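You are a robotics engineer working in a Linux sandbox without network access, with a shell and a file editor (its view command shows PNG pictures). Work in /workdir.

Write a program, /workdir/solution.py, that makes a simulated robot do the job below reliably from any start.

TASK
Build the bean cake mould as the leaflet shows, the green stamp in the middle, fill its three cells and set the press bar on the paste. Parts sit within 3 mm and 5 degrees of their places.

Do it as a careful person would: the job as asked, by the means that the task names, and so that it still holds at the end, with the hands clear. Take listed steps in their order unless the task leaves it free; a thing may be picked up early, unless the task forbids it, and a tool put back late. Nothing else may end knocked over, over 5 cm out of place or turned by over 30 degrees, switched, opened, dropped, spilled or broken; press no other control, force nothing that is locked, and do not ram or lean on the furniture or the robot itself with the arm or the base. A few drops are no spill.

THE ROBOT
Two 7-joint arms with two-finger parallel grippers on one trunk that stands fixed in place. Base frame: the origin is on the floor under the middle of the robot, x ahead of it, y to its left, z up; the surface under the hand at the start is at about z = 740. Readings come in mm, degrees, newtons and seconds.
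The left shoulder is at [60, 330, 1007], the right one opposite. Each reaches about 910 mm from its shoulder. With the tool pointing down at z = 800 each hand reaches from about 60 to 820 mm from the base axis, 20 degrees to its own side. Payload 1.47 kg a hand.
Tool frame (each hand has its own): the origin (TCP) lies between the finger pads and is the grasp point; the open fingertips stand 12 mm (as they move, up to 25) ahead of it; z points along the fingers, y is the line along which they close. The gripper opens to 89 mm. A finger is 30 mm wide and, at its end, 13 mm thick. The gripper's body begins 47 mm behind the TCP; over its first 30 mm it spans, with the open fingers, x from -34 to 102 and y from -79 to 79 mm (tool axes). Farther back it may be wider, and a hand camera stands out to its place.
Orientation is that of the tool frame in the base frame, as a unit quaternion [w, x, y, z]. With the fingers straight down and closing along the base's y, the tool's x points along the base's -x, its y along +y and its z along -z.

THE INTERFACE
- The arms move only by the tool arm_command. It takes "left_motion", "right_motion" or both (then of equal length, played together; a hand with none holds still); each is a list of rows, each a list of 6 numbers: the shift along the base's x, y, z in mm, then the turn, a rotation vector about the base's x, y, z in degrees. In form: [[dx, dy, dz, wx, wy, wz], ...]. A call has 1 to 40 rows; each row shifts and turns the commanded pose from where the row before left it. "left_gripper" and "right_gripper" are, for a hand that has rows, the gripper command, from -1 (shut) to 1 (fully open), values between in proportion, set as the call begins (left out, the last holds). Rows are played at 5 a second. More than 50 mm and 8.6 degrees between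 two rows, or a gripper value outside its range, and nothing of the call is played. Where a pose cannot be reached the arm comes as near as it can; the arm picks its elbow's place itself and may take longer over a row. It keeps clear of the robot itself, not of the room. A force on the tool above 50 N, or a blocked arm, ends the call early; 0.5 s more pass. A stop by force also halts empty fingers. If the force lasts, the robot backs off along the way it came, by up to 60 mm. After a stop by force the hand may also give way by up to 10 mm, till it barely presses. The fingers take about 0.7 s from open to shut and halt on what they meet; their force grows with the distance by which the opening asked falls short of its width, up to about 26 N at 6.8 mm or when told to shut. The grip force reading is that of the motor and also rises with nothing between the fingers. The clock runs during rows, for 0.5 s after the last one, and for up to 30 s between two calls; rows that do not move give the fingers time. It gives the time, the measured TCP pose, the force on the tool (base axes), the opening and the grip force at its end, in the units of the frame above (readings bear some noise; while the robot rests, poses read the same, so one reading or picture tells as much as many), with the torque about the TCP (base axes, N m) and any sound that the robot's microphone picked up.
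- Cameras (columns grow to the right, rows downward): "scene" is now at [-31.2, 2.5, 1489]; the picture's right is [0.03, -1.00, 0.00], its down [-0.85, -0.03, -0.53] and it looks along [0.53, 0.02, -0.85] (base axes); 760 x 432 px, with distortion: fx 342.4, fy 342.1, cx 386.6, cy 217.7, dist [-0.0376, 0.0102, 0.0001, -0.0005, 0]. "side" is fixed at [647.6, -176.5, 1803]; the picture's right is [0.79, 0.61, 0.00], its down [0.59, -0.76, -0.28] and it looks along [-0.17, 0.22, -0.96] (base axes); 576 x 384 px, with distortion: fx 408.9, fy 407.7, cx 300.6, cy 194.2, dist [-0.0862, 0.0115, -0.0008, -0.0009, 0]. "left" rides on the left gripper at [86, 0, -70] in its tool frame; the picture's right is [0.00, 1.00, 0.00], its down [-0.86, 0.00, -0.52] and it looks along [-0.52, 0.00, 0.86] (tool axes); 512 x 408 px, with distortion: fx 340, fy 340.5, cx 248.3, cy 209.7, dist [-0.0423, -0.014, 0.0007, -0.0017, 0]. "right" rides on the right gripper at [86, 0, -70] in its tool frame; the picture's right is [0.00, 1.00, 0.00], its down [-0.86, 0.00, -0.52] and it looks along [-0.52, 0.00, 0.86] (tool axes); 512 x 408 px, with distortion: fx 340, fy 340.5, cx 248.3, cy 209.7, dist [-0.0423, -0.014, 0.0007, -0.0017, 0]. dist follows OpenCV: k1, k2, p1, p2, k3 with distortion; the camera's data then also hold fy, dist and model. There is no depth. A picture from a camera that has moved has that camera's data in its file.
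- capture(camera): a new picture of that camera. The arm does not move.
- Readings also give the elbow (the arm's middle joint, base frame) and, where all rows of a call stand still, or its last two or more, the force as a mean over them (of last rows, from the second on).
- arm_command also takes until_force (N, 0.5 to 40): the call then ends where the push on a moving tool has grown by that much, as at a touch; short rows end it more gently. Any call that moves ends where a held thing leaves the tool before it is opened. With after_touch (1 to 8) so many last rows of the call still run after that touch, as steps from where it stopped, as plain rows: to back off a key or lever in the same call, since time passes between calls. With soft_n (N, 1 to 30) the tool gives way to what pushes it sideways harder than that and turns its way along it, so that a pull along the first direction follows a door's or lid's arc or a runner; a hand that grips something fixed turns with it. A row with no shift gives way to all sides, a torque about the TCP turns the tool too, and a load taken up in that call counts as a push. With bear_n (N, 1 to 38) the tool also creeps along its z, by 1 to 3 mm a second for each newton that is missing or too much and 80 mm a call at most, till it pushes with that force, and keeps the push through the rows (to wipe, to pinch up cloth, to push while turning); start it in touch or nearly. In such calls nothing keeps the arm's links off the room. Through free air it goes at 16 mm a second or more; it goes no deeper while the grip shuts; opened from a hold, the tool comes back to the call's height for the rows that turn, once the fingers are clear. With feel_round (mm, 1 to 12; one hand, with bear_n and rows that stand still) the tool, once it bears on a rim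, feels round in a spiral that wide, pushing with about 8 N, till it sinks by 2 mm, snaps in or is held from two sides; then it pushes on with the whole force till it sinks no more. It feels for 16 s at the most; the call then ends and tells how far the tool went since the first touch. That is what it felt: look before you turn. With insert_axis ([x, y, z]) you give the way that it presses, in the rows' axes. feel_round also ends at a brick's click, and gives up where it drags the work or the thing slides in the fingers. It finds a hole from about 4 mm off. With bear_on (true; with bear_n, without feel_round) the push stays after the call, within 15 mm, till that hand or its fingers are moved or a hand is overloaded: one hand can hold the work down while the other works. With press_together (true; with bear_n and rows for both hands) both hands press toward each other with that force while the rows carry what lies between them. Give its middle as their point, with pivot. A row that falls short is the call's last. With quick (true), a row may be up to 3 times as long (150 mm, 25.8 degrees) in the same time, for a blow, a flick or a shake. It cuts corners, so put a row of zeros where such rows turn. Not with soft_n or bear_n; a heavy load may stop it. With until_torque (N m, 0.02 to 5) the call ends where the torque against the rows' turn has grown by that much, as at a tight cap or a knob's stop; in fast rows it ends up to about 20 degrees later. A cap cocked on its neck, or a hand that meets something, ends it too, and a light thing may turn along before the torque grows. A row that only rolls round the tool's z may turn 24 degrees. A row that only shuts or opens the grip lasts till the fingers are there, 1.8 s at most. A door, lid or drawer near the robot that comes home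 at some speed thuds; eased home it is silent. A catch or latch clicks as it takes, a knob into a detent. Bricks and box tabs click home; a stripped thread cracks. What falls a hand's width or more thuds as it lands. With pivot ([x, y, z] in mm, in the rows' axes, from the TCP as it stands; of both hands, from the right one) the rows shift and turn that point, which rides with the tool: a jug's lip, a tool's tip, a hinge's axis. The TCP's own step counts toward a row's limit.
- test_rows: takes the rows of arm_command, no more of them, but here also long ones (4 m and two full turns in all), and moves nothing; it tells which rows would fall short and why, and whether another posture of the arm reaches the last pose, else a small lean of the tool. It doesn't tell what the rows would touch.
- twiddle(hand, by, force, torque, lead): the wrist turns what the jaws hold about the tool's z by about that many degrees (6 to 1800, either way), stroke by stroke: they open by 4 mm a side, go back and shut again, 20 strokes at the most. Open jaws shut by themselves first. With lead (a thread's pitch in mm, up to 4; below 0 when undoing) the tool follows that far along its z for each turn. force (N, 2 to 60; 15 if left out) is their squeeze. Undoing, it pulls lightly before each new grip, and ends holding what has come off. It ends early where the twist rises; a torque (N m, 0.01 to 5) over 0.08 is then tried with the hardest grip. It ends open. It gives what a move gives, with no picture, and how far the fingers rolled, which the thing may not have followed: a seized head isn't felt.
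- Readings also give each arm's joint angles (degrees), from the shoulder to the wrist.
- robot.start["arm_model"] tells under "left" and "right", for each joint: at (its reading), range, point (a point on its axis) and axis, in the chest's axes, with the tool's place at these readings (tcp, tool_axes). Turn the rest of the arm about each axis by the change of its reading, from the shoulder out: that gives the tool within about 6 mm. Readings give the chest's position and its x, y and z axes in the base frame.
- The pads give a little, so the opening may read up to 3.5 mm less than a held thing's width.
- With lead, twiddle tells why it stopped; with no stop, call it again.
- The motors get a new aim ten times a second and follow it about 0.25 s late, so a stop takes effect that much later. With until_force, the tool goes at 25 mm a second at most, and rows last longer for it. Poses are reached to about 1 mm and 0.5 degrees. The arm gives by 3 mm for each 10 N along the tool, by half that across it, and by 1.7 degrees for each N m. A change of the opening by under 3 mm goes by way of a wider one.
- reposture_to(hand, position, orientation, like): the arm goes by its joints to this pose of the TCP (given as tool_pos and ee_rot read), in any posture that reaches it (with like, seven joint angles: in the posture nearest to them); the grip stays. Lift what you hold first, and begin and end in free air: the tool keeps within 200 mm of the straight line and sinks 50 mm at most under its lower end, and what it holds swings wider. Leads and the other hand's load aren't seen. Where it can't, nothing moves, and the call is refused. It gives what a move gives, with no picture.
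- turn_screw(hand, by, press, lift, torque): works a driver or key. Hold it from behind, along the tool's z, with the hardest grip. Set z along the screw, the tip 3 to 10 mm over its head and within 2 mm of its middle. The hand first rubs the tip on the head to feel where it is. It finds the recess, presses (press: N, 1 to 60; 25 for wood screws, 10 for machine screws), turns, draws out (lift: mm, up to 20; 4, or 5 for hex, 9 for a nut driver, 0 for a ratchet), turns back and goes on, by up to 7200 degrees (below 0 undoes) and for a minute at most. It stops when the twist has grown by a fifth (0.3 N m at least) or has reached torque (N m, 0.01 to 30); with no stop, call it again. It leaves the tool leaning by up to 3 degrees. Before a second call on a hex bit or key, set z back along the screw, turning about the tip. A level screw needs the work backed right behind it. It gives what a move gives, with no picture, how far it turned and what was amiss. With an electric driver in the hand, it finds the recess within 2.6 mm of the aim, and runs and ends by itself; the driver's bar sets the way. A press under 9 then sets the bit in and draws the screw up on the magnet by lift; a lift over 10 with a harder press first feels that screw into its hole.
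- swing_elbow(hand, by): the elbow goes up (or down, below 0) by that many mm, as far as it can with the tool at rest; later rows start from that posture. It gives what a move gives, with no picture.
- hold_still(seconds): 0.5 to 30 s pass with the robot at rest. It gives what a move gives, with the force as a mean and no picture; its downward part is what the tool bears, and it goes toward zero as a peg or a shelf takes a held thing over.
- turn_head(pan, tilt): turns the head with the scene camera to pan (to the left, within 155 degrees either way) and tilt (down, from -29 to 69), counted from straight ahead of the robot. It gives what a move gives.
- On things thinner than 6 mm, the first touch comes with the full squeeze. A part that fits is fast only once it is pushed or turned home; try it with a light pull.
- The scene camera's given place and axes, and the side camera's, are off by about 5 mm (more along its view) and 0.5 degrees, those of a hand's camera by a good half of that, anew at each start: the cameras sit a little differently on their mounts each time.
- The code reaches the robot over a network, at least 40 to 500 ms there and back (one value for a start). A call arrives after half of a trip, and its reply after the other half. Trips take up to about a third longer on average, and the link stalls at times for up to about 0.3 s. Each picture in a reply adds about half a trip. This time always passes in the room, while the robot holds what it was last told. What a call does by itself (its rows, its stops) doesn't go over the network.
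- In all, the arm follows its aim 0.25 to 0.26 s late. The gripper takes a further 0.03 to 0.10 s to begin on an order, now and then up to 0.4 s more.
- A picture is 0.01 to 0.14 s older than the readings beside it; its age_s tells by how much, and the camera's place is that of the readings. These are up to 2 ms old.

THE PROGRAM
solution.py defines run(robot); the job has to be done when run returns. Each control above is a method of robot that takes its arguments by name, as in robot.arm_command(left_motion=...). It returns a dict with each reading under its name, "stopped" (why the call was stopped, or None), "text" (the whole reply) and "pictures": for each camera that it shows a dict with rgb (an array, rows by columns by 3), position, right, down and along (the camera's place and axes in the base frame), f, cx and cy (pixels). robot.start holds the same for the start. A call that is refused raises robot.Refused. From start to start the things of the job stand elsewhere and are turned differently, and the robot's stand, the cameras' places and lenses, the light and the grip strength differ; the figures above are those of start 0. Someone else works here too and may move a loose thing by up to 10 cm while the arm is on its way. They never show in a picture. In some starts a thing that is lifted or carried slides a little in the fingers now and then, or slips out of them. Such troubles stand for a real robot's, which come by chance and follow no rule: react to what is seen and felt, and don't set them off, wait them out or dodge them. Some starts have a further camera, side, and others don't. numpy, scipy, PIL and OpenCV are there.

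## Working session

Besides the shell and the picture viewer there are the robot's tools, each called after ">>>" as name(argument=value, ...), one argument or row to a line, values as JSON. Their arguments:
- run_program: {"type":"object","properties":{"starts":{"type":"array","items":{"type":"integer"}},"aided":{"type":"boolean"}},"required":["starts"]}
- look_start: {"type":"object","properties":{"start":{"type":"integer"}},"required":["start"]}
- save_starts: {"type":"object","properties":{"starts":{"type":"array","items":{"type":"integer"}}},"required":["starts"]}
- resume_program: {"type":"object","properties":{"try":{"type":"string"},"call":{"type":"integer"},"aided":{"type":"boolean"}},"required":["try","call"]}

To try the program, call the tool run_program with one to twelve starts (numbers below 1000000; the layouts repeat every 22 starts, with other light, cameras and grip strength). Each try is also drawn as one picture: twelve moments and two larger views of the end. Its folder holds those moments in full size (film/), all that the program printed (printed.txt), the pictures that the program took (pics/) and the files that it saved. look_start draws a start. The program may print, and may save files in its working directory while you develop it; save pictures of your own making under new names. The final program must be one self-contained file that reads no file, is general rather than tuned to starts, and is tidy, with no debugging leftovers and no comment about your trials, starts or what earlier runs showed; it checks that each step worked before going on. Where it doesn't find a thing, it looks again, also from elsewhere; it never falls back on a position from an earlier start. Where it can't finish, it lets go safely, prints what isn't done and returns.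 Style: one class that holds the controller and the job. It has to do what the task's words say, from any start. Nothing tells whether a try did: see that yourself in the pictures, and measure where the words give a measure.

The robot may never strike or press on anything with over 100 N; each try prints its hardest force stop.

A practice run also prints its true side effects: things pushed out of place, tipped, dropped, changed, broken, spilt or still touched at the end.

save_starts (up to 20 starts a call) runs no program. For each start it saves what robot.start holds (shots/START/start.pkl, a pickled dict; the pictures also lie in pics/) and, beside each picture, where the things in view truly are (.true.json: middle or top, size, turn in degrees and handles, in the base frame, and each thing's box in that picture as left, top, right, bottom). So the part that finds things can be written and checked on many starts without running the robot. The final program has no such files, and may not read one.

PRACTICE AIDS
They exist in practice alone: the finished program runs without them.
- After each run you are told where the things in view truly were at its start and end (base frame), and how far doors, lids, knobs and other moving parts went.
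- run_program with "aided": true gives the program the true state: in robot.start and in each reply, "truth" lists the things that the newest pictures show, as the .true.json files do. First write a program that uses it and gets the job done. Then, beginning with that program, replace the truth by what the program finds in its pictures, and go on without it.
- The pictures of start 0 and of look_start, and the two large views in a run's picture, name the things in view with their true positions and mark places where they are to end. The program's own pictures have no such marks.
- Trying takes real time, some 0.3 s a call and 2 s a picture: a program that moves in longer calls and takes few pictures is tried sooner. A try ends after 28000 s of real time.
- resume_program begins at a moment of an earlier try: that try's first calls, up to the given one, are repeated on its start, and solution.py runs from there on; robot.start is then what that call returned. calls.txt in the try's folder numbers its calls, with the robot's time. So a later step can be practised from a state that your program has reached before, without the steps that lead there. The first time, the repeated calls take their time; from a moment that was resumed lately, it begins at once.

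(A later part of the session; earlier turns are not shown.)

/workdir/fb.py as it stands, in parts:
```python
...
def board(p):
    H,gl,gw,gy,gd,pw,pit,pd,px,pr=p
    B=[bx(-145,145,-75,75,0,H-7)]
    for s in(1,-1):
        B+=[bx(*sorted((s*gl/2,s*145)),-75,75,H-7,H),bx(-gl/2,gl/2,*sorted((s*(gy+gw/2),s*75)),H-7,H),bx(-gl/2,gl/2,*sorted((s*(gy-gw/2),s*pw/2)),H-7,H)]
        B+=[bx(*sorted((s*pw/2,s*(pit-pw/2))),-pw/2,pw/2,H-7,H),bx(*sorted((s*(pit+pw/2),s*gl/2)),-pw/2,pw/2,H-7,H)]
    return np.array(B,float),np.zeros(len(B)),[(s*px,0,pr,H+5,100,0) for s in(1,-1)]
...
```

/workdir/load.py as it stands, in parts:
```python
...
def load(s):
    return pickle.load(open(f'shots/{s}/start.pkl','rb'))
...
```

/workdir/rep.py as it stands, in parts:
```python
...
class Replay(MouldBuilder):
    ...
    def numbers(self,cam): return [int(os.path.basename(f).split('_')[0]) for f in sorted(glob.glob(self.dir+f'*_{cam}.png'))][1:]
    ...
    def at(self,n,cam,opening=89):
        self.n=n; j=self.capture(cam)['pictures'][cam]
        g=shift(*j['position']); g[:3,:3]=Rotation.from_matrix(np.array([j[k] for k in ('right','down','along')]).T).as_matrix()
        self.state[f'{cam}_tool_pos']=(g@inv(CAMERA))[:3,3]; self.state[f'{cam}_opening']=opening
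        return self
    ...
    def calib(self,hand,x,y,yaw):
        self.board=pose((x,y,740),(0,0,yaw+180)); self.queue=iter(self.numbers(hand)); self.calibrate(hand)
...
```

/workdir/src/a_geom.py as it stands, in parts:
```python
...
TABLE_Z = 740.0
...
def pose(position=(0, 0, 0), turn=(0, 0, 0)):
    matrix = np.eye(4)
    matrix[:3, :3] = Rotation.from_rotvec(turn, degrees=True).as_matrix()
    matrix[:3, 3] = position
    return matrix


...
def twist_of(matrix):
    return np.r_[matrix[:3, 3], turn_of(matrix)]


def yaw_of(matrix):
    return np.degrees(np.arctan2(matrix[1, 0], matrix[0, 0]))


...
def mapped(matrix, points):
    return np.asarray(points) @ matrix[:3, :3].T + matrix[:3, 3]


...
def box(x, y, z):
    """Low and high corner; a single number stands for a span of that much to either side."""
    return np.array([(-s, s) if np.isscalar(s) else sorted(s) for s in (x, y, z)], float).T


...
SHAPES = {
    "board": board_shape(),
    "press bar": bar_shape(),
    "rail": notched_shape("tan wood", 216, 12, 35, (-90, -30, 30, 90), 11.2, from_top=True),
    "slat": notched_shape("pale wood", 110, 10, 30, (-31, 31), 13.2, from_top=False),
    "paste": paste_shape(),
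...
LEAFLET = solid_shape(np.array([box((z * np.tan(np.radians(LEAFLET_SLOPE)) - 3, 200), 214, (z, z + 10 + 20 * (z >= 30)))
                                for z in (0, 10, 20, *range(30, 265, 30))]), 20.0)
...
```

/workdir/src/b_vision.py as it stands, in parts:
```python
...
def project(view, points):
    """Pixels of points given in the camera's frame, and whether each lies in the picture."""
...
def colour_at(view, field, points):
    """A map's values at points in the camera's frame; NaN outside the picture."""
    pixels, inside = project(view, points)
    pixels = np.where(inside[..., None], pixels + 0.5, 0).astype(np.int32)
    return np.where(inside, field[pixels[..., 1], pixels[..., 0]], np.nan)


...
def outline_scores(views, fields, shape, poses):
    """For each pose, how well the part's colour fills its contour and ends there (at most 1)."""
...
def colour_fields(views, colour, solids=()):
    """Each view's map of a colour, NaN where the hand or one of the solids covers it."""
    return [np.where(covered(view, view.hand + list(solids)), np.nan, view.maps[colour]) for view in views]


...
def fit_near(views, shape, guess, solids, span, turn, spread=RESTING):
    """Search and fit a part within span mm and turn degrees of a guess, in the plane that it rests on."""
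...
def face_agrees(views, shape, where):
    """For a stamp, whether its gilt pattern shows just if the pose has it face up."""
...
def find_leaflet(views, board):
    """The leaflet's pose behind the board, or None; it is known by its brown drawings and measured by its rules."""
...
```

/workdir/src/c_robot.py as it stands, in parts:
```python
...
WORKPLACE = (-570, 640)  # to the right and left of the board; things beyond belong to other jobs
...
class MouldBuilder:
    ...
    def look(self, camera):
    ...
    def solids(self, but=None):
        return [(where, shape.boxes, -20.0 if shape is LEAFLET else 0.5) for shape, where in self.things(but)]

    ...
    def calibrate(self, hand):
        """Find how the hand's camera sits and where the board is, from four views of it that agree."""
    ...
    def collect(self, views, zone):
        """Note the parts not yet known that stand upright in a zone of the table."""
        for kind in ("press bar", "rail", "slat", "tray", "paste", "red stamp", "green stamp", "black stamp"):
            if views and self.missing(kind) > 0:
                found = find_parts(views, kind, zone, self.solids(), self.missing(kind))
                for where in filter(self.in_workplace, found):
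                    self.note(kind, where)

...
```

View /workdir/pics/m.png

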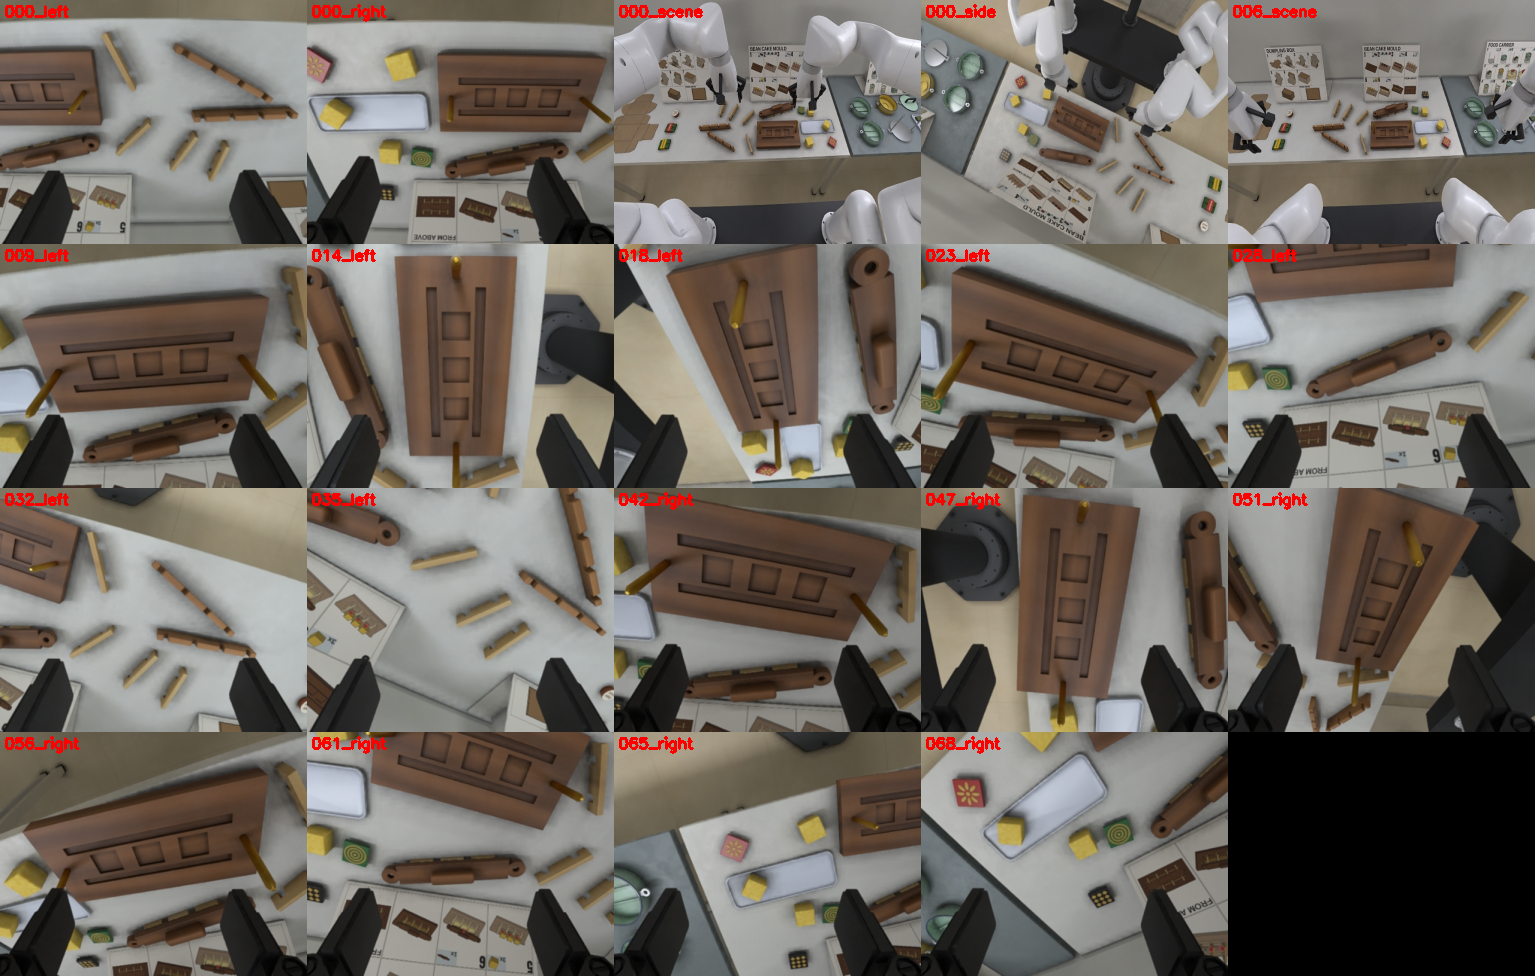

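```bash
cd /workdir && cat src/b_vision.py
```

```text
# ---------------------------------------------------------------- pictures

RESTING = (5, 5, 0.05, 0.02, 0.02, 5)  # the spread of a pose that can only slide and turn on its support


def white_of(rgb, known=None):
    """The colour of the white table in a picture: like a known white, or else like the brightest pixels."""
    pixels = rgb[::4, ::4].reshape(-1, 3)
    if known is None:
        known = np.median(pixels[pixels.max(1) >= np.percentile(pixels.max(1), 75)], axis=0)
    top, low = (pixels / known).max(1), (pixels / known).min(1)
    pale = (low > 0.87 * top) & (top > 0.65 * np.percentile(top, 97))
    return np.median(pixels[pale], axis=0) if pale.mean() > 0.04 else known


def colour_maps(rgb, white, scale):
    """For each colour of a part, how well each pixel fits it, from 0 to 1 (scale: pixels a mm)."""
    balanced = cv2.GaussianBlur(rgb, (0, 0), 0.7) / white.astype(np.float32)
    hue, saturation, value = cv2.split(cv2.cvtColor(balanced, cv2.COLOR_RGB2HSV))
    hue = np.where(hue > 300, hue - 360, hue)

    def within(channel, low, high, soft):
        return np.clip(np.minimum(channel - low, high - channel) / soft + 0.5, 0, 1)

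    def morph(field, kind, size):
        return cv2.morphologyEx(field, kind, np.ones((int(size * scale) | 1,) * 2))

    tinted = within(saturation, 0.2, 2, 0.1) * within(value, 0.1, 9, 0.05)
    maps = {
        "tinted": tinted,
        "wood": within(saturation, 0.14, 2, 0.1) * within(value, 0.1, 9, 0.05) * within(hue, 3, 33, 4),
        "pale wood": tinted * within(hue, 31, 44, 4) * within(saturation, 0, 0.68, 0.1),
        "yellow": within(saturation, 0.33, 2, 0.1) * within(hue, 43, 66, 4),
        "green": within(saturation, 0.12, 2, 0.08) * within(hue, 80, 175, 10),
        "red": tinted * within(hue, -25, 6, 4),
        "gilt": tinted * within(hue, 26, 72, 4),
        "rule": np.clip(20 * (cv2.blur(value, (7, 7)) - value), 0, 1),
    }
    maps["tan wood"] = maps["wood"] * (0.55 + 0.45 * within(hue, 24.5, 40, 3))
    blue = within(saturation, 0.065, 0.3, 0.04) * within(hue, 200, 250, 10) * within(value, 0.98, 9, 0.1)
    maps["tray"] = morph(np.maximum(blue, maps["yellow"]), cv2.MORPH_CLOSE, 25)
    # The stamps bear gilt patterns. The black one turns grey in glare, so its pattern stands for it.
    warm = tinted * within(hue, 0, 100, 4)
    for name in ("green", "red"):
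        maps[name] = np.maximum(maps[name], warm * morph(morph(maps[name], cv2.MORPH_OPEN, 2), cv2.MORPH_CLOSE, 46))
    taken = np.maximum(morph(warm, cv2.MORPH_OPEN, 16), np.maximum(maps["green"], maps["red"]))
    pattern = morph(tinted * within(hue, 28, 55, 4) * (1 - morph(taken, cv2.MORPH_DILATE, 5)), cv2.MORPH_CLOSE, 15)
    between = pattern * (1 - morph(tinted, cv2.MORPH_DILATE, 2))
    level, share = (cv2.blur(field, (int(50 * scale),) * 2) for field in (value * between, between))
    plate = morph(pattern, cv2.MORPH_DILATE, 28) * within(value - level / (share + 1e-5), -1, 0.13, 0.1) * (1 - tinted)
    dark = morph(within(value, -1, 0.35, 0.1) * within(saturation, -1, 0.3, 0.1), cv2.MORPH_OPEN, 9)
    grey = 0.2 * within(value, -1, 0.8, 0.1) * (1 - tinted)
    maps["black"] = np.max([morph(pattern, cv2.MORPH_DILATE, 5), plate, dark, grey], axis=0)
    return maps


def project(view, points):
    """Pixels of points given in the camera's frame, and whether each lies in the picture."""
    depth = np.maximum(points[..., 2], 1e-3)
    x, y = np.clip(points[..., 0] / depth, -2, 2), np.clip(points[..., 1] / depth, -2, 2)
    k1, k2, p1, p2 = view.distortion
    r = x * x + y * y
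    gain = 1 + r * (k1 + k2 * r)
    u = view.focal[0] * (x * gain + 2 * p1 * x * y + p2 * (r + 2 * x * x)) + view.centre[0]
    v = view.focal[1] * (y * gain + 2 * p2 * x * y + p1 * (r + 2 * y * y)) + view.centre[1]
    rows, columns = view.rgb.shape[:2]
    inside = (depth > 10) & (r < 2.5) & (u > 3) & (v > 3) & (u < columns - 4) & (v < rows - 4)
    return np.stack([u, v], -1), inside


def covered(view, solids):
    """The pixels that solids (pose, boxes, margin) cover."""
    mask = np.zeros(view.rgb.shape[:2], np.uint8)
    for where, boxes, margin in solids:
        for one in boxes:
            points = mapped(inv(view.pose) @ where, corners([one + [[-margin], [margin]]]))
            pixels = points[:, :2] / np.maximum(points[:, 2:], 5) * view.focal + view.centre
            if points[:, 2].max() > 5:
                cv2.fillConvexPoly(mask, cv2.convexHull(pixels.round().astype(np.int32)), 1)
    return mask > 0


def colour_at(view, field, points):
    """A map's values at points in the camera's frame; NaN outside the picture."""
    pixels, inside = project(view, points)
    pixels = np.where(inside[..., None], pixels + 0.5, 0).astype(np.int32)
    return np.where(inside, field[pixels[..., 1], pixels[..., 0]], np.nan)


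def facing(edges, eye):
    """Which edges face the eye, which of them are contours, and the way out of the shape there."""
    sight = unit(eye - edges[:, 0])
    first, second = (sight * edges[:, 2]).sum(-1), (sight * edges[:, 3]).sum(-1)
    contour = first * second < 0
    outward = np.where(contour[..., None], np.abs(second)[..., None] * edges[:, 2]
                       + np.abs(first)[..., None] * edges[:, 3], edges[:, 2] + edges[:, 3])
    return np.maximum(first, second) > 0, contour, unit(outward)


def outline_scores(views, fields, shape, poses):
    """For each pose, how well the part's colour fills its contour and ends there (at most 1)."""
    edges = shape.outline.astype(np.float32)
    total, seen, expected = np.zeros((3, len(poses)))
    for view, field in zip(views, fields):
        local = (inv(view.pose) @ poses).astype(np.float32)
        back, origin = local[:, :3, :3].transpose(0, 2, 1), local[:, None, :3, 3]
        _, contour, outward = facing(edges, -origin @ local[:, :3, :3])
        step = np.maximum(3.0, 1.5 * origin[..., 2:] / view.focal[0]).astype(np.float32) * outward
        inner = colour_at(view, field, (edges[:, 0] - step) @ back + origin)
        outer = colour_at(view, field, (edges[:, 0] + step) @ back + origin)
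        known = contour & ~np.isnan(inner)
        total += np.where(known, inner * (1 - 0.7 * np.nan_to_num(outer, nan=0.3)), 0).sum(1)
        seen += known.sum(1)
        expected = np.maximum(expected, contour.sum(1))
    return total / np.maximum(seen, 0.5 * expected)


def visible_edges(view, shape, where, solids):
    """Points, tangents, ways out and weights of the edge samples that show in a view (in the part's frame)."""
    eye = (inv(where) @ view.pose)[:3, 3]
    shown, contour, outward = facing(shape.edges, eye)
    sharp = (shape.edges[:, 2] * shape.edges[:, 3]).sum(1) < 0.8
    keep = contour | (shown & sharp & (shape.edges[:, 4, 0] < 4))
    keep &= project(view, mapped(inv(view.pose) @ where, shape.edges[:, 0]))[1]
    edges, contour, outward = shape.edges[keep], contour[keep], outward[keep]
    keep = ~hidden(shape.boxes, edges[:, 0], eye, -0.1)
    for other, boxes, margin in solids:
        to_other = inv(other) @ where
        keep &= ~hidden(boxes, mapped(to_other, edges[:, 0]), mapped(to_other, eye), margin)
    points = edges[:, 0] + edges[:, 4] * (outward - edges[:, 2] - edges[:, 3])
    weights = np.where(contour, 1.0, 0.5 / np.maximum(1, edges[:, 4, 0]))
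    return points[keep], edges[keep, 1], outward[keep], weights[keep]


def find_edges(view, field, pixels, normals, contour, reach):
    """Offset along each normal to the likeliest edge within reach pixels, its strength, the brightness there.

    On a contour, an edge where the part's colour ends counts for more.
    """
    offsets = np.arange(-reach - 1.75, reach + 1.76, 0.25)

    def along(image, aside):
        start = pixels + aside * normals[:, ::-1] * (-1, 1)
        grid = (start[:, None] + offsets[:, None] * normals[:, None]).astype(np.float32)
        return cv2.remap(image, grid, None, cv2.INTER_CUBIC, borderMode=cv2.BORDER_REPLICATE)

    profile, colour = sum(along(view.rgb, aside) for aside in (-1, 0, 1))[:, 3:-3] / 3, along(field, 0)
    slope = norm(profile[:, 4:] - profile[:, :-4], axis=2)
    before, middle, after, offsets = slope[:, :-2], slope[:, 1:-1], slope[:, 2:], offsets[6:-6]
    merit = ((middle > before) & (middle >= after)) * np.sqrt(middle) * np.exp(-(offsets / reach) ** 2)
    merit *= 1 + 2 * contour[:, None] * np.clip(colour[:, :-12] - colour[:, 12:], 0, 1)
    best = np.arange(len(merit)), merit.argmax(1)
    bend = np.minimum(before[best] - 2 * middle[best] + after[best], -1e-6)
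    fraction = np.clip(0.5 * (before[best] - after[best]) / bend, -1, 1)
    return offsets[best[1]] + 0.25 * fraction, middle[best] * (merit[best] > 0), profile.max((1, 2))


def edge_equations(view, shape, where, frame, solids, reach):
    """Per edge sample: how it moves (px) per twist about the frame; offset, weight, strength, direction."""
    points, tangents, outward, weights = visible_edges(view, shape, where, view.hand + solids)
    if not len(points):
        return np.zeros((0, 10))
    lengthwise = np.abs(tangents[:, 0]) > 0.9
    to_frame, to_camera = inv(frame) @ where, inv(view.pose) @ frame
    points, tangents, outward = mapped(to_frame, points), tangents @ to_frame[:3, :3].T, outward @ to_frame[:3, :3].T
    in_camera = mapped(to_camera, points)
    pixels = project(view, in_camera)[0]
    rates = np.stack([project(view, in_camera + 0.01 * axis)[0] - pixels for axis in to_camera[:3, :3].T], -1) * 100
    normals = unit((rates @ tangents[..., None])[..., 0])[:, ::-1] * (-1, 1)
    normals *= np.where(normals[:, None] @ rates @ outward[..., None] < 0, -1, 1)[:, 0]
    gradient = (normals[:, None] @ rates)[:, 0]
    reach = np.clip(max(reach, 0.7) * view.focal[0] / np.median(in_camera[:, 2]), 2, 16)
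    offsets, strength, brightness = find_edges(view, view.maps[shape.colour], pixels, normals, weights == 1, reach)
    weights = weights * np.sqrt(np.clip((brightness - 30) / 50, 0.05, 1))
    return np.c_[gradient, np.radians(np.cross(points, gradient)), offsets, weights, strength, lengthwise]


def fit_edges(views, shape, guess, frame, spread, solids=(), reaches=(4, 2.5, 1.5, 0.8, 0.5)):
    """Refine a pose on the edges, held to the guess by its spread (six values about the frame).

    Gives the pose and its support: the share of its edges that the pictures confirm, of those along
    its length or of the others, whichever is less.
    """
    stiffness = np.diag(1.0 / np.square(spread))
    where = guess
    for reach in reaches:
        rows = np.concatenate([edge_equations(view, shape, where, frame, list(solids), reach) for view in views])
        if len(rows) < 15:
            return guess, 0.0
        rates, offsets, weights, strength, lengthwise = rows[:, :6], *rows[:, 6:].T
        drift = twist_of(inv(frame) @ where @ inv(guess) @ frame)
        step = np.zeros(6)
        for tolerance in np.maximum(0.35, np.percentile(np.abs(offsets), 75) * np.array([2, 1, 0.7, 0.5, 0.35])):
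            trust = 4 * weights * np.clip((strength - 3) / 20, 0, 1) / (1 + ((offsets - rates @ step) / tolerance) ** 2)
            step = np.linalg.solve(rates.T * trust @ rates + stiffness, rates.T * trust @ offsets - stiffness @ drift)
        where = frame @ pose(step[:3], step[3:]) @ inv(frame) @ where
    agrees = (np.abs(offsets - rates @ step) < np.maximum(1.1, 0.6 * norm(rates[:, :3], axis=1))) & (strength > 5)
    confirmed_weight, all_weight = (np.bincount(lengthwise.astype(int), weights ** 2 * some, 2) for some in (agrees, 1))
    overall = confirmed_weight.sum() / (all_weight.sum() + 2)
    return where, np.min((confirmed_weight + 3 * overall) / (all_weight + 3))


def colour_fields(views, colour, solids=()):
    """Each view's map of a colour, NaN where the hand or one of the solids covers it."""
    return [np.where(covered(view, view.hand + list(solids)), np.nan, view.maps[colour]) for view in views]


def twist_poses(twists):
    moves = np.tile(np.eye(4), (len(twists), 1, 1))
    moves[:, :3, :3] = Rotation.from_rotvec(twists[:, 3:], degrees=True).as_matrix()
    moves[:, :3, 3] = twists[:, :3]
    return moves


def grid_poses(start, frame, *steps):
    """The start pose moved about the frame by each combination of the steps (x, y, z and turns)."""
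    return frame @ twist_poses(np.stack(np.meshgrid(*steps), -1).reshape(-1, 6).astype(float)) @ inv(frame) @ start


def steps(span, step):
    return np.arange(-span, span + step / 2, step)


def in_colour(views, fields, points):
    """Whether a point shows the colour in some view, and another colour in none."""
    values = np.array([colour_at(view, field, mapped(inv(view.pose), points)) for view, field in zip(views, fields)])
    return (values > 0.4).any(0), ~(values < 0.15).any(0)


def table_poses(views, fields, shape, zone, step):
    """Poses of a part standing in a zone (a box) that the colour in the views leaves possible."""
    size = np.ptp(shape.hull, axis=0)
    x, y = np.meshgrid(*(np.arange(low, high, step) for low, high in zone.T[:2]))
    places = np.c_[x.ravel(), y.ravel(), np.full(x.size, zone[0, 2] + shape.middle[2])]
    places = places[np.logical_and(*in_colour(views, fields, places))]
    poses = []
    for yaw in np.arange(0, 90 if size[0] == size[1] else 180, min(7.5, 90 * step / size[0])):
        turned = spin(z=yaw) @ shift(*-shape.middle)
        keep = places
        for reach in (0.4, -0.4, 0.2, -0.2):
            keep = keep[in_colour(views, fields, keep + reach * size[0] * turned[:3, 0])[1]]
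        beside = [in_colour(views, fields, keep + side * 1.5 * norm(size[1:]) * turned[:3, 1]) for side in (-1, 1)]
        keep = keep[~np.all(beside, axis=(0, 1))]
        some = np.tile(turned, (len(keep), 1, 1))
        some[:, :3, 3] += keep
        poses.append(some)
    return np.concatenate(poses)


def best_poses(views, fields, shape, poses, count, apart, least):
    """The best scoring poses, no two with both their ends nearer to each other than apart."""
    scores = np.concatenate([np.zeros(0)] + [outline_scores(views, fields, shape, poses[i:i + 2000])
                                             for i in range(0, len(poses), 2000)])
    middles = poses[:, :3, :3] @ shape.middle + poses[:, :3, 3]
    axes = poses[:, :3, 0] * (shape.hull[1, 0] - shape.hull[1, 1])
    found = []
    while len(found) < count and scores.max(initial=0) > least:
        best = scores.argmax()
        found.append(poses[best])
        swing = np.minimum(norm(axes - axes[best], axis=1), norm(axes + axes[best], axis=1))
        scores[norm(middles - middles[best], axis=1) + swing < apart] = 0
    return found


def likeliest(fits, expected):
    """Of several fits (pose, support) the one with the most support; of like ones, the nearest to a pose."""
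    return max(fits, key=lambda fit: fit[1] - 0.008 * norm(twist_of(inv(expected) @ fit[0])))


def best_fit(views, shape, guesses, spread, solids, reaches=(4, 2.5, 1.5, 0.8, 0.5)):
    """The likeliest edge fit from several guesses, the first of them the expected pose; and its support."""
    return likeliest([fit_edges(views, shape, guess, guess @ shift(*shape.middle), spread, solids, reaches)
                      for guess in guesses], guesses[0])


def fit_near(views, shape, guess, solids, span, turn, spread=RESTING):
    """Search and fit a part within span mm and turn degrees of a guess, in the plane that it rests on."""
    if shape.colour == "yellow":
        spread = np.maximum(spread, (0, 0, 2, 0, 0, 0))  # paste may lie on the tray
    fields = colour_fields(views, shape.colour, solids)
    frame = shift(*mapped(guess, shape.middle))
    across, round_z = steps(span, max(1.0, span / 7)), steps(turn, turn / 4)
    poses = grid_poses(guess, frame, across, across, 0, 0, 0, round_z)
    guesses = [guess] + best_poses(views, fields, shape, poses, 3, 4, 0.3)
    if shape.hull[1, 0] > 50:
        guesses += [guesses[:2][-1] @ shift(along) for along in (-12, -6, 6, 12)]
    return best_fit(views, shape, guesses, spread, solids)


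def find_parts(views, kind, zone, solids, count):
    """Poses of up to count parts of a kind that stand upright in a zone, the clearest first."""
    def free(where, others):
        return all(box_distance(boxes, mapped(inv(other) @ where, shape.points)) > margin - 3
                   for other, boxes, margin in others)

    shape = SHAPES[kind]
    fields = colour_fields(views, shape.colour, solids)
    guesses = best_poses(views, fields, shape, table_poses(views, fields, shape, zone, 5.0), 10 * count + 5, 22, 0.4)
    found, clear = [], []
    for guess in islice((guess for guess in guesses if free(guess, clear)), 2 * count + 3):
        where, support = fit_near(views, shape, guess, solids, 4, 6)
        score = support * outline_scores(views, fields, shape, where[None])[0]
        if support > 0.6 and score > 0.4 and face_agrees(views, shape, where):
            found.append((score, where))
        if support > 0.8 and score > 0.55:
            clear.append((where, shape.boxes, 3))
    kept = []
    for _, where in sorted(found, key=lambda one: -one[0]):
        if free(where, kept + solids):
            kept.append((where, shape.boxes, 3))
    return [where for where, _, _ in kept[:count]]


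def face_agrees(views, shape, where):
    """For a stamp, whether its gilt pattern shows just if the pose has it face up."""
    if shape.colour not in ("green", "red", "black") or abs(where[2, 2]) < 0.5:
        return True
    face = mapped(where, np.array(list(product(steps(16, 2), steps(16, 2), [14]))))
    gilt = np.array([colour_at(view, view.maps["gilt"], mapped(inv(view.pose), face)) for view in views])
    return (np.nansum(gilt) > 0.08 * np.isfinite(gilt).sum()) == (where[2, 2] > 0)


def find_fallen(views, shape, last, things, scatter=70):
    """The pose of a part that lies in any way, on anything, round its last pose; None if it does not show."""
    things = [(other, where @ shift(25) if other is LEAFLET else where) for other, where in things]
    solids = [(where, other.boxes, -0.5) for other, where in things]
    fields = colour_fields(views, shape.colour)
    heights = height_map(things, mapped(last, shape.middle))
    core = np.concatenate([box_edges(one + [[2], [-2]], step=14.0)[:, 0] for one in shape.boxes])
    random = np.random.default_rng(0)

    def misfit(poses):
        """How much each pose floats in the air or reaches into other things."""
        points = core @ poses[:, :3, :3].transpose(0, 2, 1) + poses[:, None, :3, 3]
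        above = points[..., 2] - heights(points)
        return 0.02 * np.maximum(0, above.min(1) - 7) + 1.5 * (above < -3.5).mean(1)

    def scores(poses):
        return outline_scores(views, fields, shape, poses) - misfit(poses)

    def turned(poses, turns):
        return poses @ shift(*shape.middle) @ turns @ shift(*-shape.middle)

    def rated(guesses):
        where, support = best_fit(views, shape, guesses, (5, 5, 5, 10, 10, 10), solids)
        where, support = best_fit(views, shape, [where], (5, 5, 5, 10, 10, 10), solids)
        sound = misfit(where[None])[0] < 0.3 and face_agrees(views, shape, where)
        return sound * (support + 0.5 * scores(where[None])[0]), support * sound, where

    places = random.normal(mapped(last, shape.middle), scatter, (300000, 3))
    places[:, 2] = heights(places) + random.uniform(0, 45, len(places))
    places = places[np.logical_and(*in_colour(views, fields, places))]
    if not len(places):
        return None
    found = []
    for rest in RESTS:
        twists = np.c_[random.choice(places, 8000), np.zeros((8000, 2)), random.normal(yaw_of(last), 15, 8000)]
        twists[::2, 5] = random.uniform(-180, 180, 4000)
        leans = twist_poses(random.normal(0, (0, 0, 0, 10, 7, 0), (8000, 6)))
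        poses = turned(twist_poses(twists) @ rest @ shift(*-shape.middle), leans)
        for keep, spread in ((120, 4), (60, 3), (30, 2), (15, 2), (8, 1), (4, 1)):
            poses = poses[np.argsort(-np.concatenate([scores(some) for some in np.array_split(poses, 4)]))[:keep]]
            nudges = twist_poses(random.normal(0, spread, (1200, 6)))
            poses = np.r_[poses, turned(np.repeat(poses, 1200 // keep, 0), nudges)]
        found.append(rated(poses[:4]))
    for count, turns in ((2, RESTS[1:]), (1, [spin(x=roll) for roll in (0, -20, 20)])):
        for _, _, where in sorted(found, key=lambda one: -one[0])[:count]:
            found += [rated([turned(where, turn)]) for turn in turns]
    _, support, where = max(found, key=lambda one: one[0])
    if shape.colour == "yellow" and where[2, 2] < -0.3:
        where = turned(where, spin(x=180))
    return where if support > 0.55 else None


def confirmed(views, shape, where, solids):
    """Whether two of the views each show a part plainly at a pose."""
    def shows(view):
        middle = mapped(inv(view.pose) @ where, shape.middle)
        return project(view, middle)[1] and fit_edges([view], shape, where, where, [0.01] * 6, solids, [0.7])[1] > 0.65
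    return sum(map(shows, views)) >= 2


def find_leaflet(views, board):
    """The leaflet's pose behind the board, or None; it is known by its brown drawings and measured by its rules."""
    def search(guess, colour, marks, blanks, spans, step):
        across, up = np.concatenate([marks, blanks]).T
        points = mapped(spin(y=LEAFLET_SLOPE), np.c_[0 * up, across, up])
        signs = np.repeat([1, -1], [len(marks), len(blanks)])
        poses = grid_poses(guess, guess, *(steps(span, step) for span in spans[:2]), 0, 0, 0, steps(spans[2], step / 2))
        scores = 0
        for view, field in zip(views, colour_fields(views, colour)):
            local = inv(view.pose) @ poses
            values = colour_at(view, field, points @ local[:, :3, :3].transpose(0, 2, 1) + local[:, None, :3, 3])
            scores = scores + np.nansum((2 * values - 1) * signs, axis=1) / len(points)
        return poses[scores.argmax()], scores.max()

    drawings = np.c_[[147, 49, -49, -147] * 2, [196] * 4 + [60, 60, 78, 72]][:, None]
    drawn = (drawings + [(0, -8), (-28, -8), (28, 0), (-12, -12), (12, -5), (0, 8)]).reshape(-1, 2)
    blank = (drawings + [(0, 45), (0, -38), (-49, 25), (49, -25), (-49, -35), (49, 40)]).reshape(-1, 2)
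    where = shift(board[0, 3] + 260, board[1, 3], TABLE_Z)
    for spans, step in (((180, 300, 30), 12), ((15, 24, 7.5), 3)):
        where, score = search(where, "wood", drawn, blank, spans, step)
    if score < 0.5:
        return None
    ruled = np.array([*product(steps(190, 20), (1, 10.5, 142)), *product(steps(200, 100), range(20, 140, 15))])
    for spans, step in (((26, 16, 5), 2), ((2, 2, 1), 0.5)):
        where, _ = search(where, "rule", ruled, ruled + (4, 4), spans, step)
    return where


# ---------------------------------------------------------------- the arm

WRIST_LENGTH, WRIST_REACH = 246.0, 725.0


def arm_forward(arm, angles):
    """The tool's pose in the chest's frame, and how it moves (mm, degrees) per degree of each joint."""
    axes, points = np.array(arm["axis"]), np.array(arm["point"])
    turns = Rotation.from_rotvec(axes * (angles - arm["at"])[:, None], degrees=True).as_matrix()
    rotation, offset = np.eye(3), np.zeros(3)
    for i, turn in enumerate(turns):
        offset = offset + rotation @ (points[i] - turn @ points[i])
        rotation = rotation @ turn
        axes[i], points[i] = rotation @ axes[i], rotation @ points[i] + offset
    tool = shift(*rotation @ arm["tcp"] + offset)
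    tool[:3, :3] = rotation @ np.array(arm["tool_axes"]).T
    return tool, np.c_[np.radians(np.cross(axes, tool[:3, 3] - points)), axes].T


def arm_posture(arm, target):
    """Joint angles that reach a pose in the chest's frame with the elbow high and bent, or None."""
    limits = np.array(arm["range"]) + (8, -8)
    limits[3] = (40, 177)
    radial = target[:3, 3] - arm["point"][0]
    if norm(radial - WRIST_LENGTH * target[:3, 2]) > WRIST_REACH:
        return None
    guess = np.array([np.degrees(np.arctan2(radial[1], radial[0])) * arm["axis"][0][2], 10, 0, 100, 0, 65, 0])
    tool, rates = arm_forward(arm, guess)
    roll = (turn_of(target @ inv(tool)) @ rates[3:, 6] + 180) % 360 - 180
    for last in [roll] + [roll - 360 * np.sign(roll)] * int(abs(roll) > 140):
        angles = np.r_[guess[:6], last]
        for _ in range(24):
            tool, rates = arm_forward(arm, angles)
            error = np.r_[target[:3, 3] - tool[:3, 3], turn_of(target @ inv(tool))]
            beyond = np.clip(angles, *limits.T) - angles
            rows = np.r_[rates, np.diag(3.0 * (beyond != 0)), 0.02 * np.eye(7)[2:3], 0.05 * np.eye(7)]
            step = np.linalg.lstsq(rows, np.r_[error, 3 * beyond, -0.02 * angles[2], np.zeros(7)], rcond=None)[0]
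            angles = angles + step * min(1, 20 / np.abs(step).max())
            reached = np.abs(error).max() < 0.7
            if np.abs(step).max() < (0.2 if reached else 0.02):
                break
        if reached and np.abs(beyond).max() < 2 and abs(angles[2]) < 75:
            return angles
    return None
```

```bash
cd /workdir && sed -n 296,316p src/c_robot.py; cat dev.py | head -30
```

```text
            where, support = self.fit_board(views, (5, 5, 0.3, 0.05, 0.05, 3), (7, 105))
            self.board = where if support > 0.5 else self.board
        return views

    def seek(self, kind, last, views):
        """Note a part that lies in any way round a pose; a doubtful find is looked at from above itself."""
        shape = SHAPES[kind]
        for look_closer in (True, False):
            last = find_fallen(views, shape, last, self.things()) if views else None
            if last is None or not self.in_workplace(last):
                return
            if confirmed(views, shape, last, self.solids()):
                return self.note(kind, last)
            if look_closer:
                views = self.look_round(mapped(last, shape.middle))

    def look_again(self, point):
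        """Check the loose parts round a place; seek those that have fallen over or are no longer where they were."""
        views = self.look_round(point)
        near = [part for part in self.loose if norm((part.pose[:3, 3] - point)[:2]) < 120]
        lost = [part for part in near if views and (tilt_of(part.pose) > 5 or not self.refind(part, views, 4))]
import pickle,glob,sys,time,numpy as np,cv2
np.set_printoptions(precision=2,suppress=True,linewidth=200)
exec(''.join(open('/workdir/src/'+f).read() for f in ('a_geom.py','b_vision.py','path.py')),globals())
from mont import mont
import load
NAMES={'paste tray':'tray','mould board':'board','mould rail':'rail','cross slat':'slat','flower stamp':'red stamp','ring stamp':'green stamp','lattice stamp':'black stamp','bean paste block':'paste','press bar':'press bar'}
LEAFLET_BOXES=LEAFLET.boxes
def remap(v,white=None):
    v.rgb=v.rgb.astype(np.float32)
    w=white_of(v.rgb,None if white is None or (white==180).all() else white)
    d=(v.given[2,3]-TABLE_Z-15)/max(0.5,-v.given[2,2])
    v.maps=colour_maps(v.rgb,w,v.focal[0]/max(d,100)); v.white=w
    return v
def survey(s):
    d=glob.glob(f'/workdir/runs/00[678]_start{s}')[0]
    views,T,b=pickle.load(open(d+'/views.pkl','rb'))
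    views={k:remap(v,np.full(3,180.)) for k,v in views.items() if v is not None}
    TT={}
    for t in T+load.truth(s): TT[t['name'],tuple(np.round(t['centre'],0))]=t
    return views,list(TT.values()),b
def tpose(t):
    c=np.array(t['centre'],float); c[2]-=t['size'][2]/2
    return pose(c,(0,0,t['yaw']))
def draw(v,items,scale=1,crop=None):
    im=cv2.resize(np.clip(v.rgb,0,255).astype(np.uint8)[:,:,::-1],None,fx=scale,fy=scale,interpolation=cv2.INTER_CUBIC)
    allp=[]
    for shape,w,*rest in items:
        if isinstance(shape,str): shape=SHAPES[shape]
        p,*_=visible_edges(v,shape,w,v.hand+(rest[0] if rest else []))
        if not len(p): continue
```

```bash
cd /workdir && cat > t60.py <<'EOF'
from rep import *
r=Replay('049_start1114')
scene=r.at(6,'scene').look('scene')
r.calib('left',489,-70,-90); print('board',r.board[:3,3],yaw_of(r.board))
v28=r.at(28,'left').look('left'); v32=r.at(32,'left').look('left'); v35=r.at(35,'left').look('left')
r.calibrate.__func__ if 0 else None
r.queue=iter(r.numbers('right')); r.calibrate('right'); print('board',r.board[:3,3],yaw_of(r.board), twist_of(r.mount['left']),twist_of(r.mount['right']))
v61,v65,v68=[r.at(n,'right').look('right') for n in (61,65,68)]
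r.leaflet=find_leaflet([scene,v28,v61],r.board); print('leaflet',r.leaflet[:3,3],yaw_of(r.leaflet))
r.workplace=r.board[1,3]+WORKPLACE
views=[v28,v61,v32,v35,v65,v68]
zone=box((-200,380),560,0)+(*r.board[:2,3],TABLE_Z)
r.collect(views,zone)
for p in r.loose: print(p.kind,p.pose[:3,3],yaw_of(p.pose))
for kind,t in (('red stamp',(433,-437,142)),('black stamp',(768,-369,175))):
    w=pose((t[0],t[1],740),(0,0,t[2])); sh=SHAPES[kind]
    sol=[s for s in r.solids()]
    f=colour_fields(views,sh.colour,sol)
    print(kind,[np.round(colour_at(v,ff,mapped(inv(v.pose),mapped(w,sh.middle)[None])),2) for v,ff in zip(views,f)])
    w2,s=fit_near(views,sh,w,sol,4,6); print(w2[:3,3],s,outline_scores(views,f,sh,w2[None]),face_agrees(views,sh,w2))
    print([ (round(fit_near([v],sh,w,sol,4,6)[1],2),np.round(outline_scores([v],[ff],sh,w2[None]),2)) for v,ff in zip(views,f)])
pickle.dump((views,r.board,r.leaflet),open('t60.pkl','wb'))
EOF
time python3 t60.py
```

```text
board [488.87 -70.01 739.92] 90.11235970581201
board [441.85 -72.58 739.89] 84.51646393681403 [-1.56 -3.16  5.13 -0.23  0.14  0.03] [ 0.8   1.48 -3.67 -0.38 -0.03 -0.22]
leaflet [724.26 -78.18 740.  ] -0.5000000000000002
press bar [646.63 -72.15 739.89] 103.94358292848874
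rail [455.74 318.93 739.87] 63.86254906853959
rail [541.27 375.81 739.92] 92.47303670540953
slat [435.01 123.76 739.89] 24.88373324131462
slat [673.83 343.65 739.96] 168.56805979286355
slat [600.61 139.83 739.84] 137.6601218375131
slat [642.4  255.47 739.92] 153.52764214356233
tray [ 533.56 -360.56  740.01] 91.25092833475735
paste [ 525.68 -419.81  742.13] 49.79553204866709
paste [ 431.95 -276.13  738.34] 13.018761064106027
paste [ 624.93 -328.02  738.24] 83.88030823447362
red stamp [ 432.74 -436.95  739.99] 52.74869003486511
red stamp [array([nan], dtype=float32), array([nan], dtype=float32), array([nan], dtype=float32), array([nan], dtype=float32), array([nan], dtype=float32), array([nan], dtype=float32)]
[ 433. -437.  740.] 0.0 [0.] True
[(0.0, array([0.])), (0.0, array([0.])), (0.0, array([0.])), (0.0, array([0.])), (0.0, array([0.])), (0.0, array([0.]))]
black stamp [array([0.66], dtype=float32), array([1.], dtype=float32), array([nan], dtype=float32), array([nan], dtype=float32), array([0.], dtype=float32), array([0.88], dtype=float32)]
[ 767.34 -369.1   739.97] 0.8832286620452425 [0.63] True
[(np.float64(0.98), array([0.81])), (np.float64(0.81), array([0.72])), (0.0, array([0.])), (0.0, array([0.])), (np.float64(1.0), array([0.23])), (np.float64(0.71), array([0.89]))]
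real	0m41.977s
user	0m40.521s
sys	0m1.615s
```

```bash
cd /workdir && cat > t61.py <<'EOF'
from dev import *
views,board,leaf=pickle.load(open('t60.pkl','rb'))
rows=[]
for kind,t in (('green stamp',(646,-261,-11)),('black stamp',(768,-369,175))):
    w=pose((t[0],t[1],740),(0,0,t[2])); sh=SHAPES[kind]
    sol=[(leaf,LEAFLET.boxes,-20.0)]
    f=colour_fields(views,sh.colour,sol)
    print(kind,[np.round(colour_at(v,ff,mapped(inv(v.pose),mapped(w,sh.middle)[None])),2) for v,ff in zip(views,f)])
    w2,s=fit_near(views,sh,w,sol,4,6); print(w2[:3,3],s,outline_scores(views,f,sh,w2[None]),face_agrees(views,sh,w2))
    a,b=[],[]
    for v,ff in zip(views,f):
        p,ins=project(v,mapped(inv(v.pose)@w,sh.middle))
        if not ins: continue
        x,y=p.astype(int); 
        im=cv2.copyMakeBorder(v.rgb.astype(np.uint8)[:,:,::-1],50,50,50,50,0)[y:y+100,x:x+100]
        m=cv2.copyMakeBorder((np.nan_to_num(ff,nan=0.5)*255).astype(np.uint8),50,50,50,50,0)[y:y+100,x:x+100]
        a.append(cv2.resize(im,(200,200))); b.append(cv2.resize(cv2.cvtColor(m,cv2.COLOR_GRAY2BGR),(200,200)))
        print(v.white)
    while len(a)<5: a.append(0*a[0]); b.append(0*a[0])
    rows+= [np.hstack(a),np.hstack(b)]
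cv2.imwrite('pics/m.png',np.vstack(rows))
EOF
python3 t61.py
```

```text
green stamp [array([1.], dtype=float32), array([1.], dtype=float32), array([nan], dtype=float32), array([nan], dtype=float32), array([0.], dtype=float32), array([1.], dtype=float32)]
[ 645.7  -261.55  739.99] 0.8203677987627133 [0.98] True
[161. 163. 159.]
[154. 154. 150.]
[157. 159. 156.]
[154. 156. 154.]
black stamp [array([0.66], dtype=float32), array([1.], dtype=float32), array([nan], dtype=float32), array([nan], dtype=float32), array([0.], dtype=float32), array([0.88], dtype=float32)]
[ 767.34 -369.1   739.97] 0.8832286620452425 [0.63] True
[161. 163. 159.]
[154. 154. 150.]
[157. 159. 156.]
[154. 156. 154.]
```

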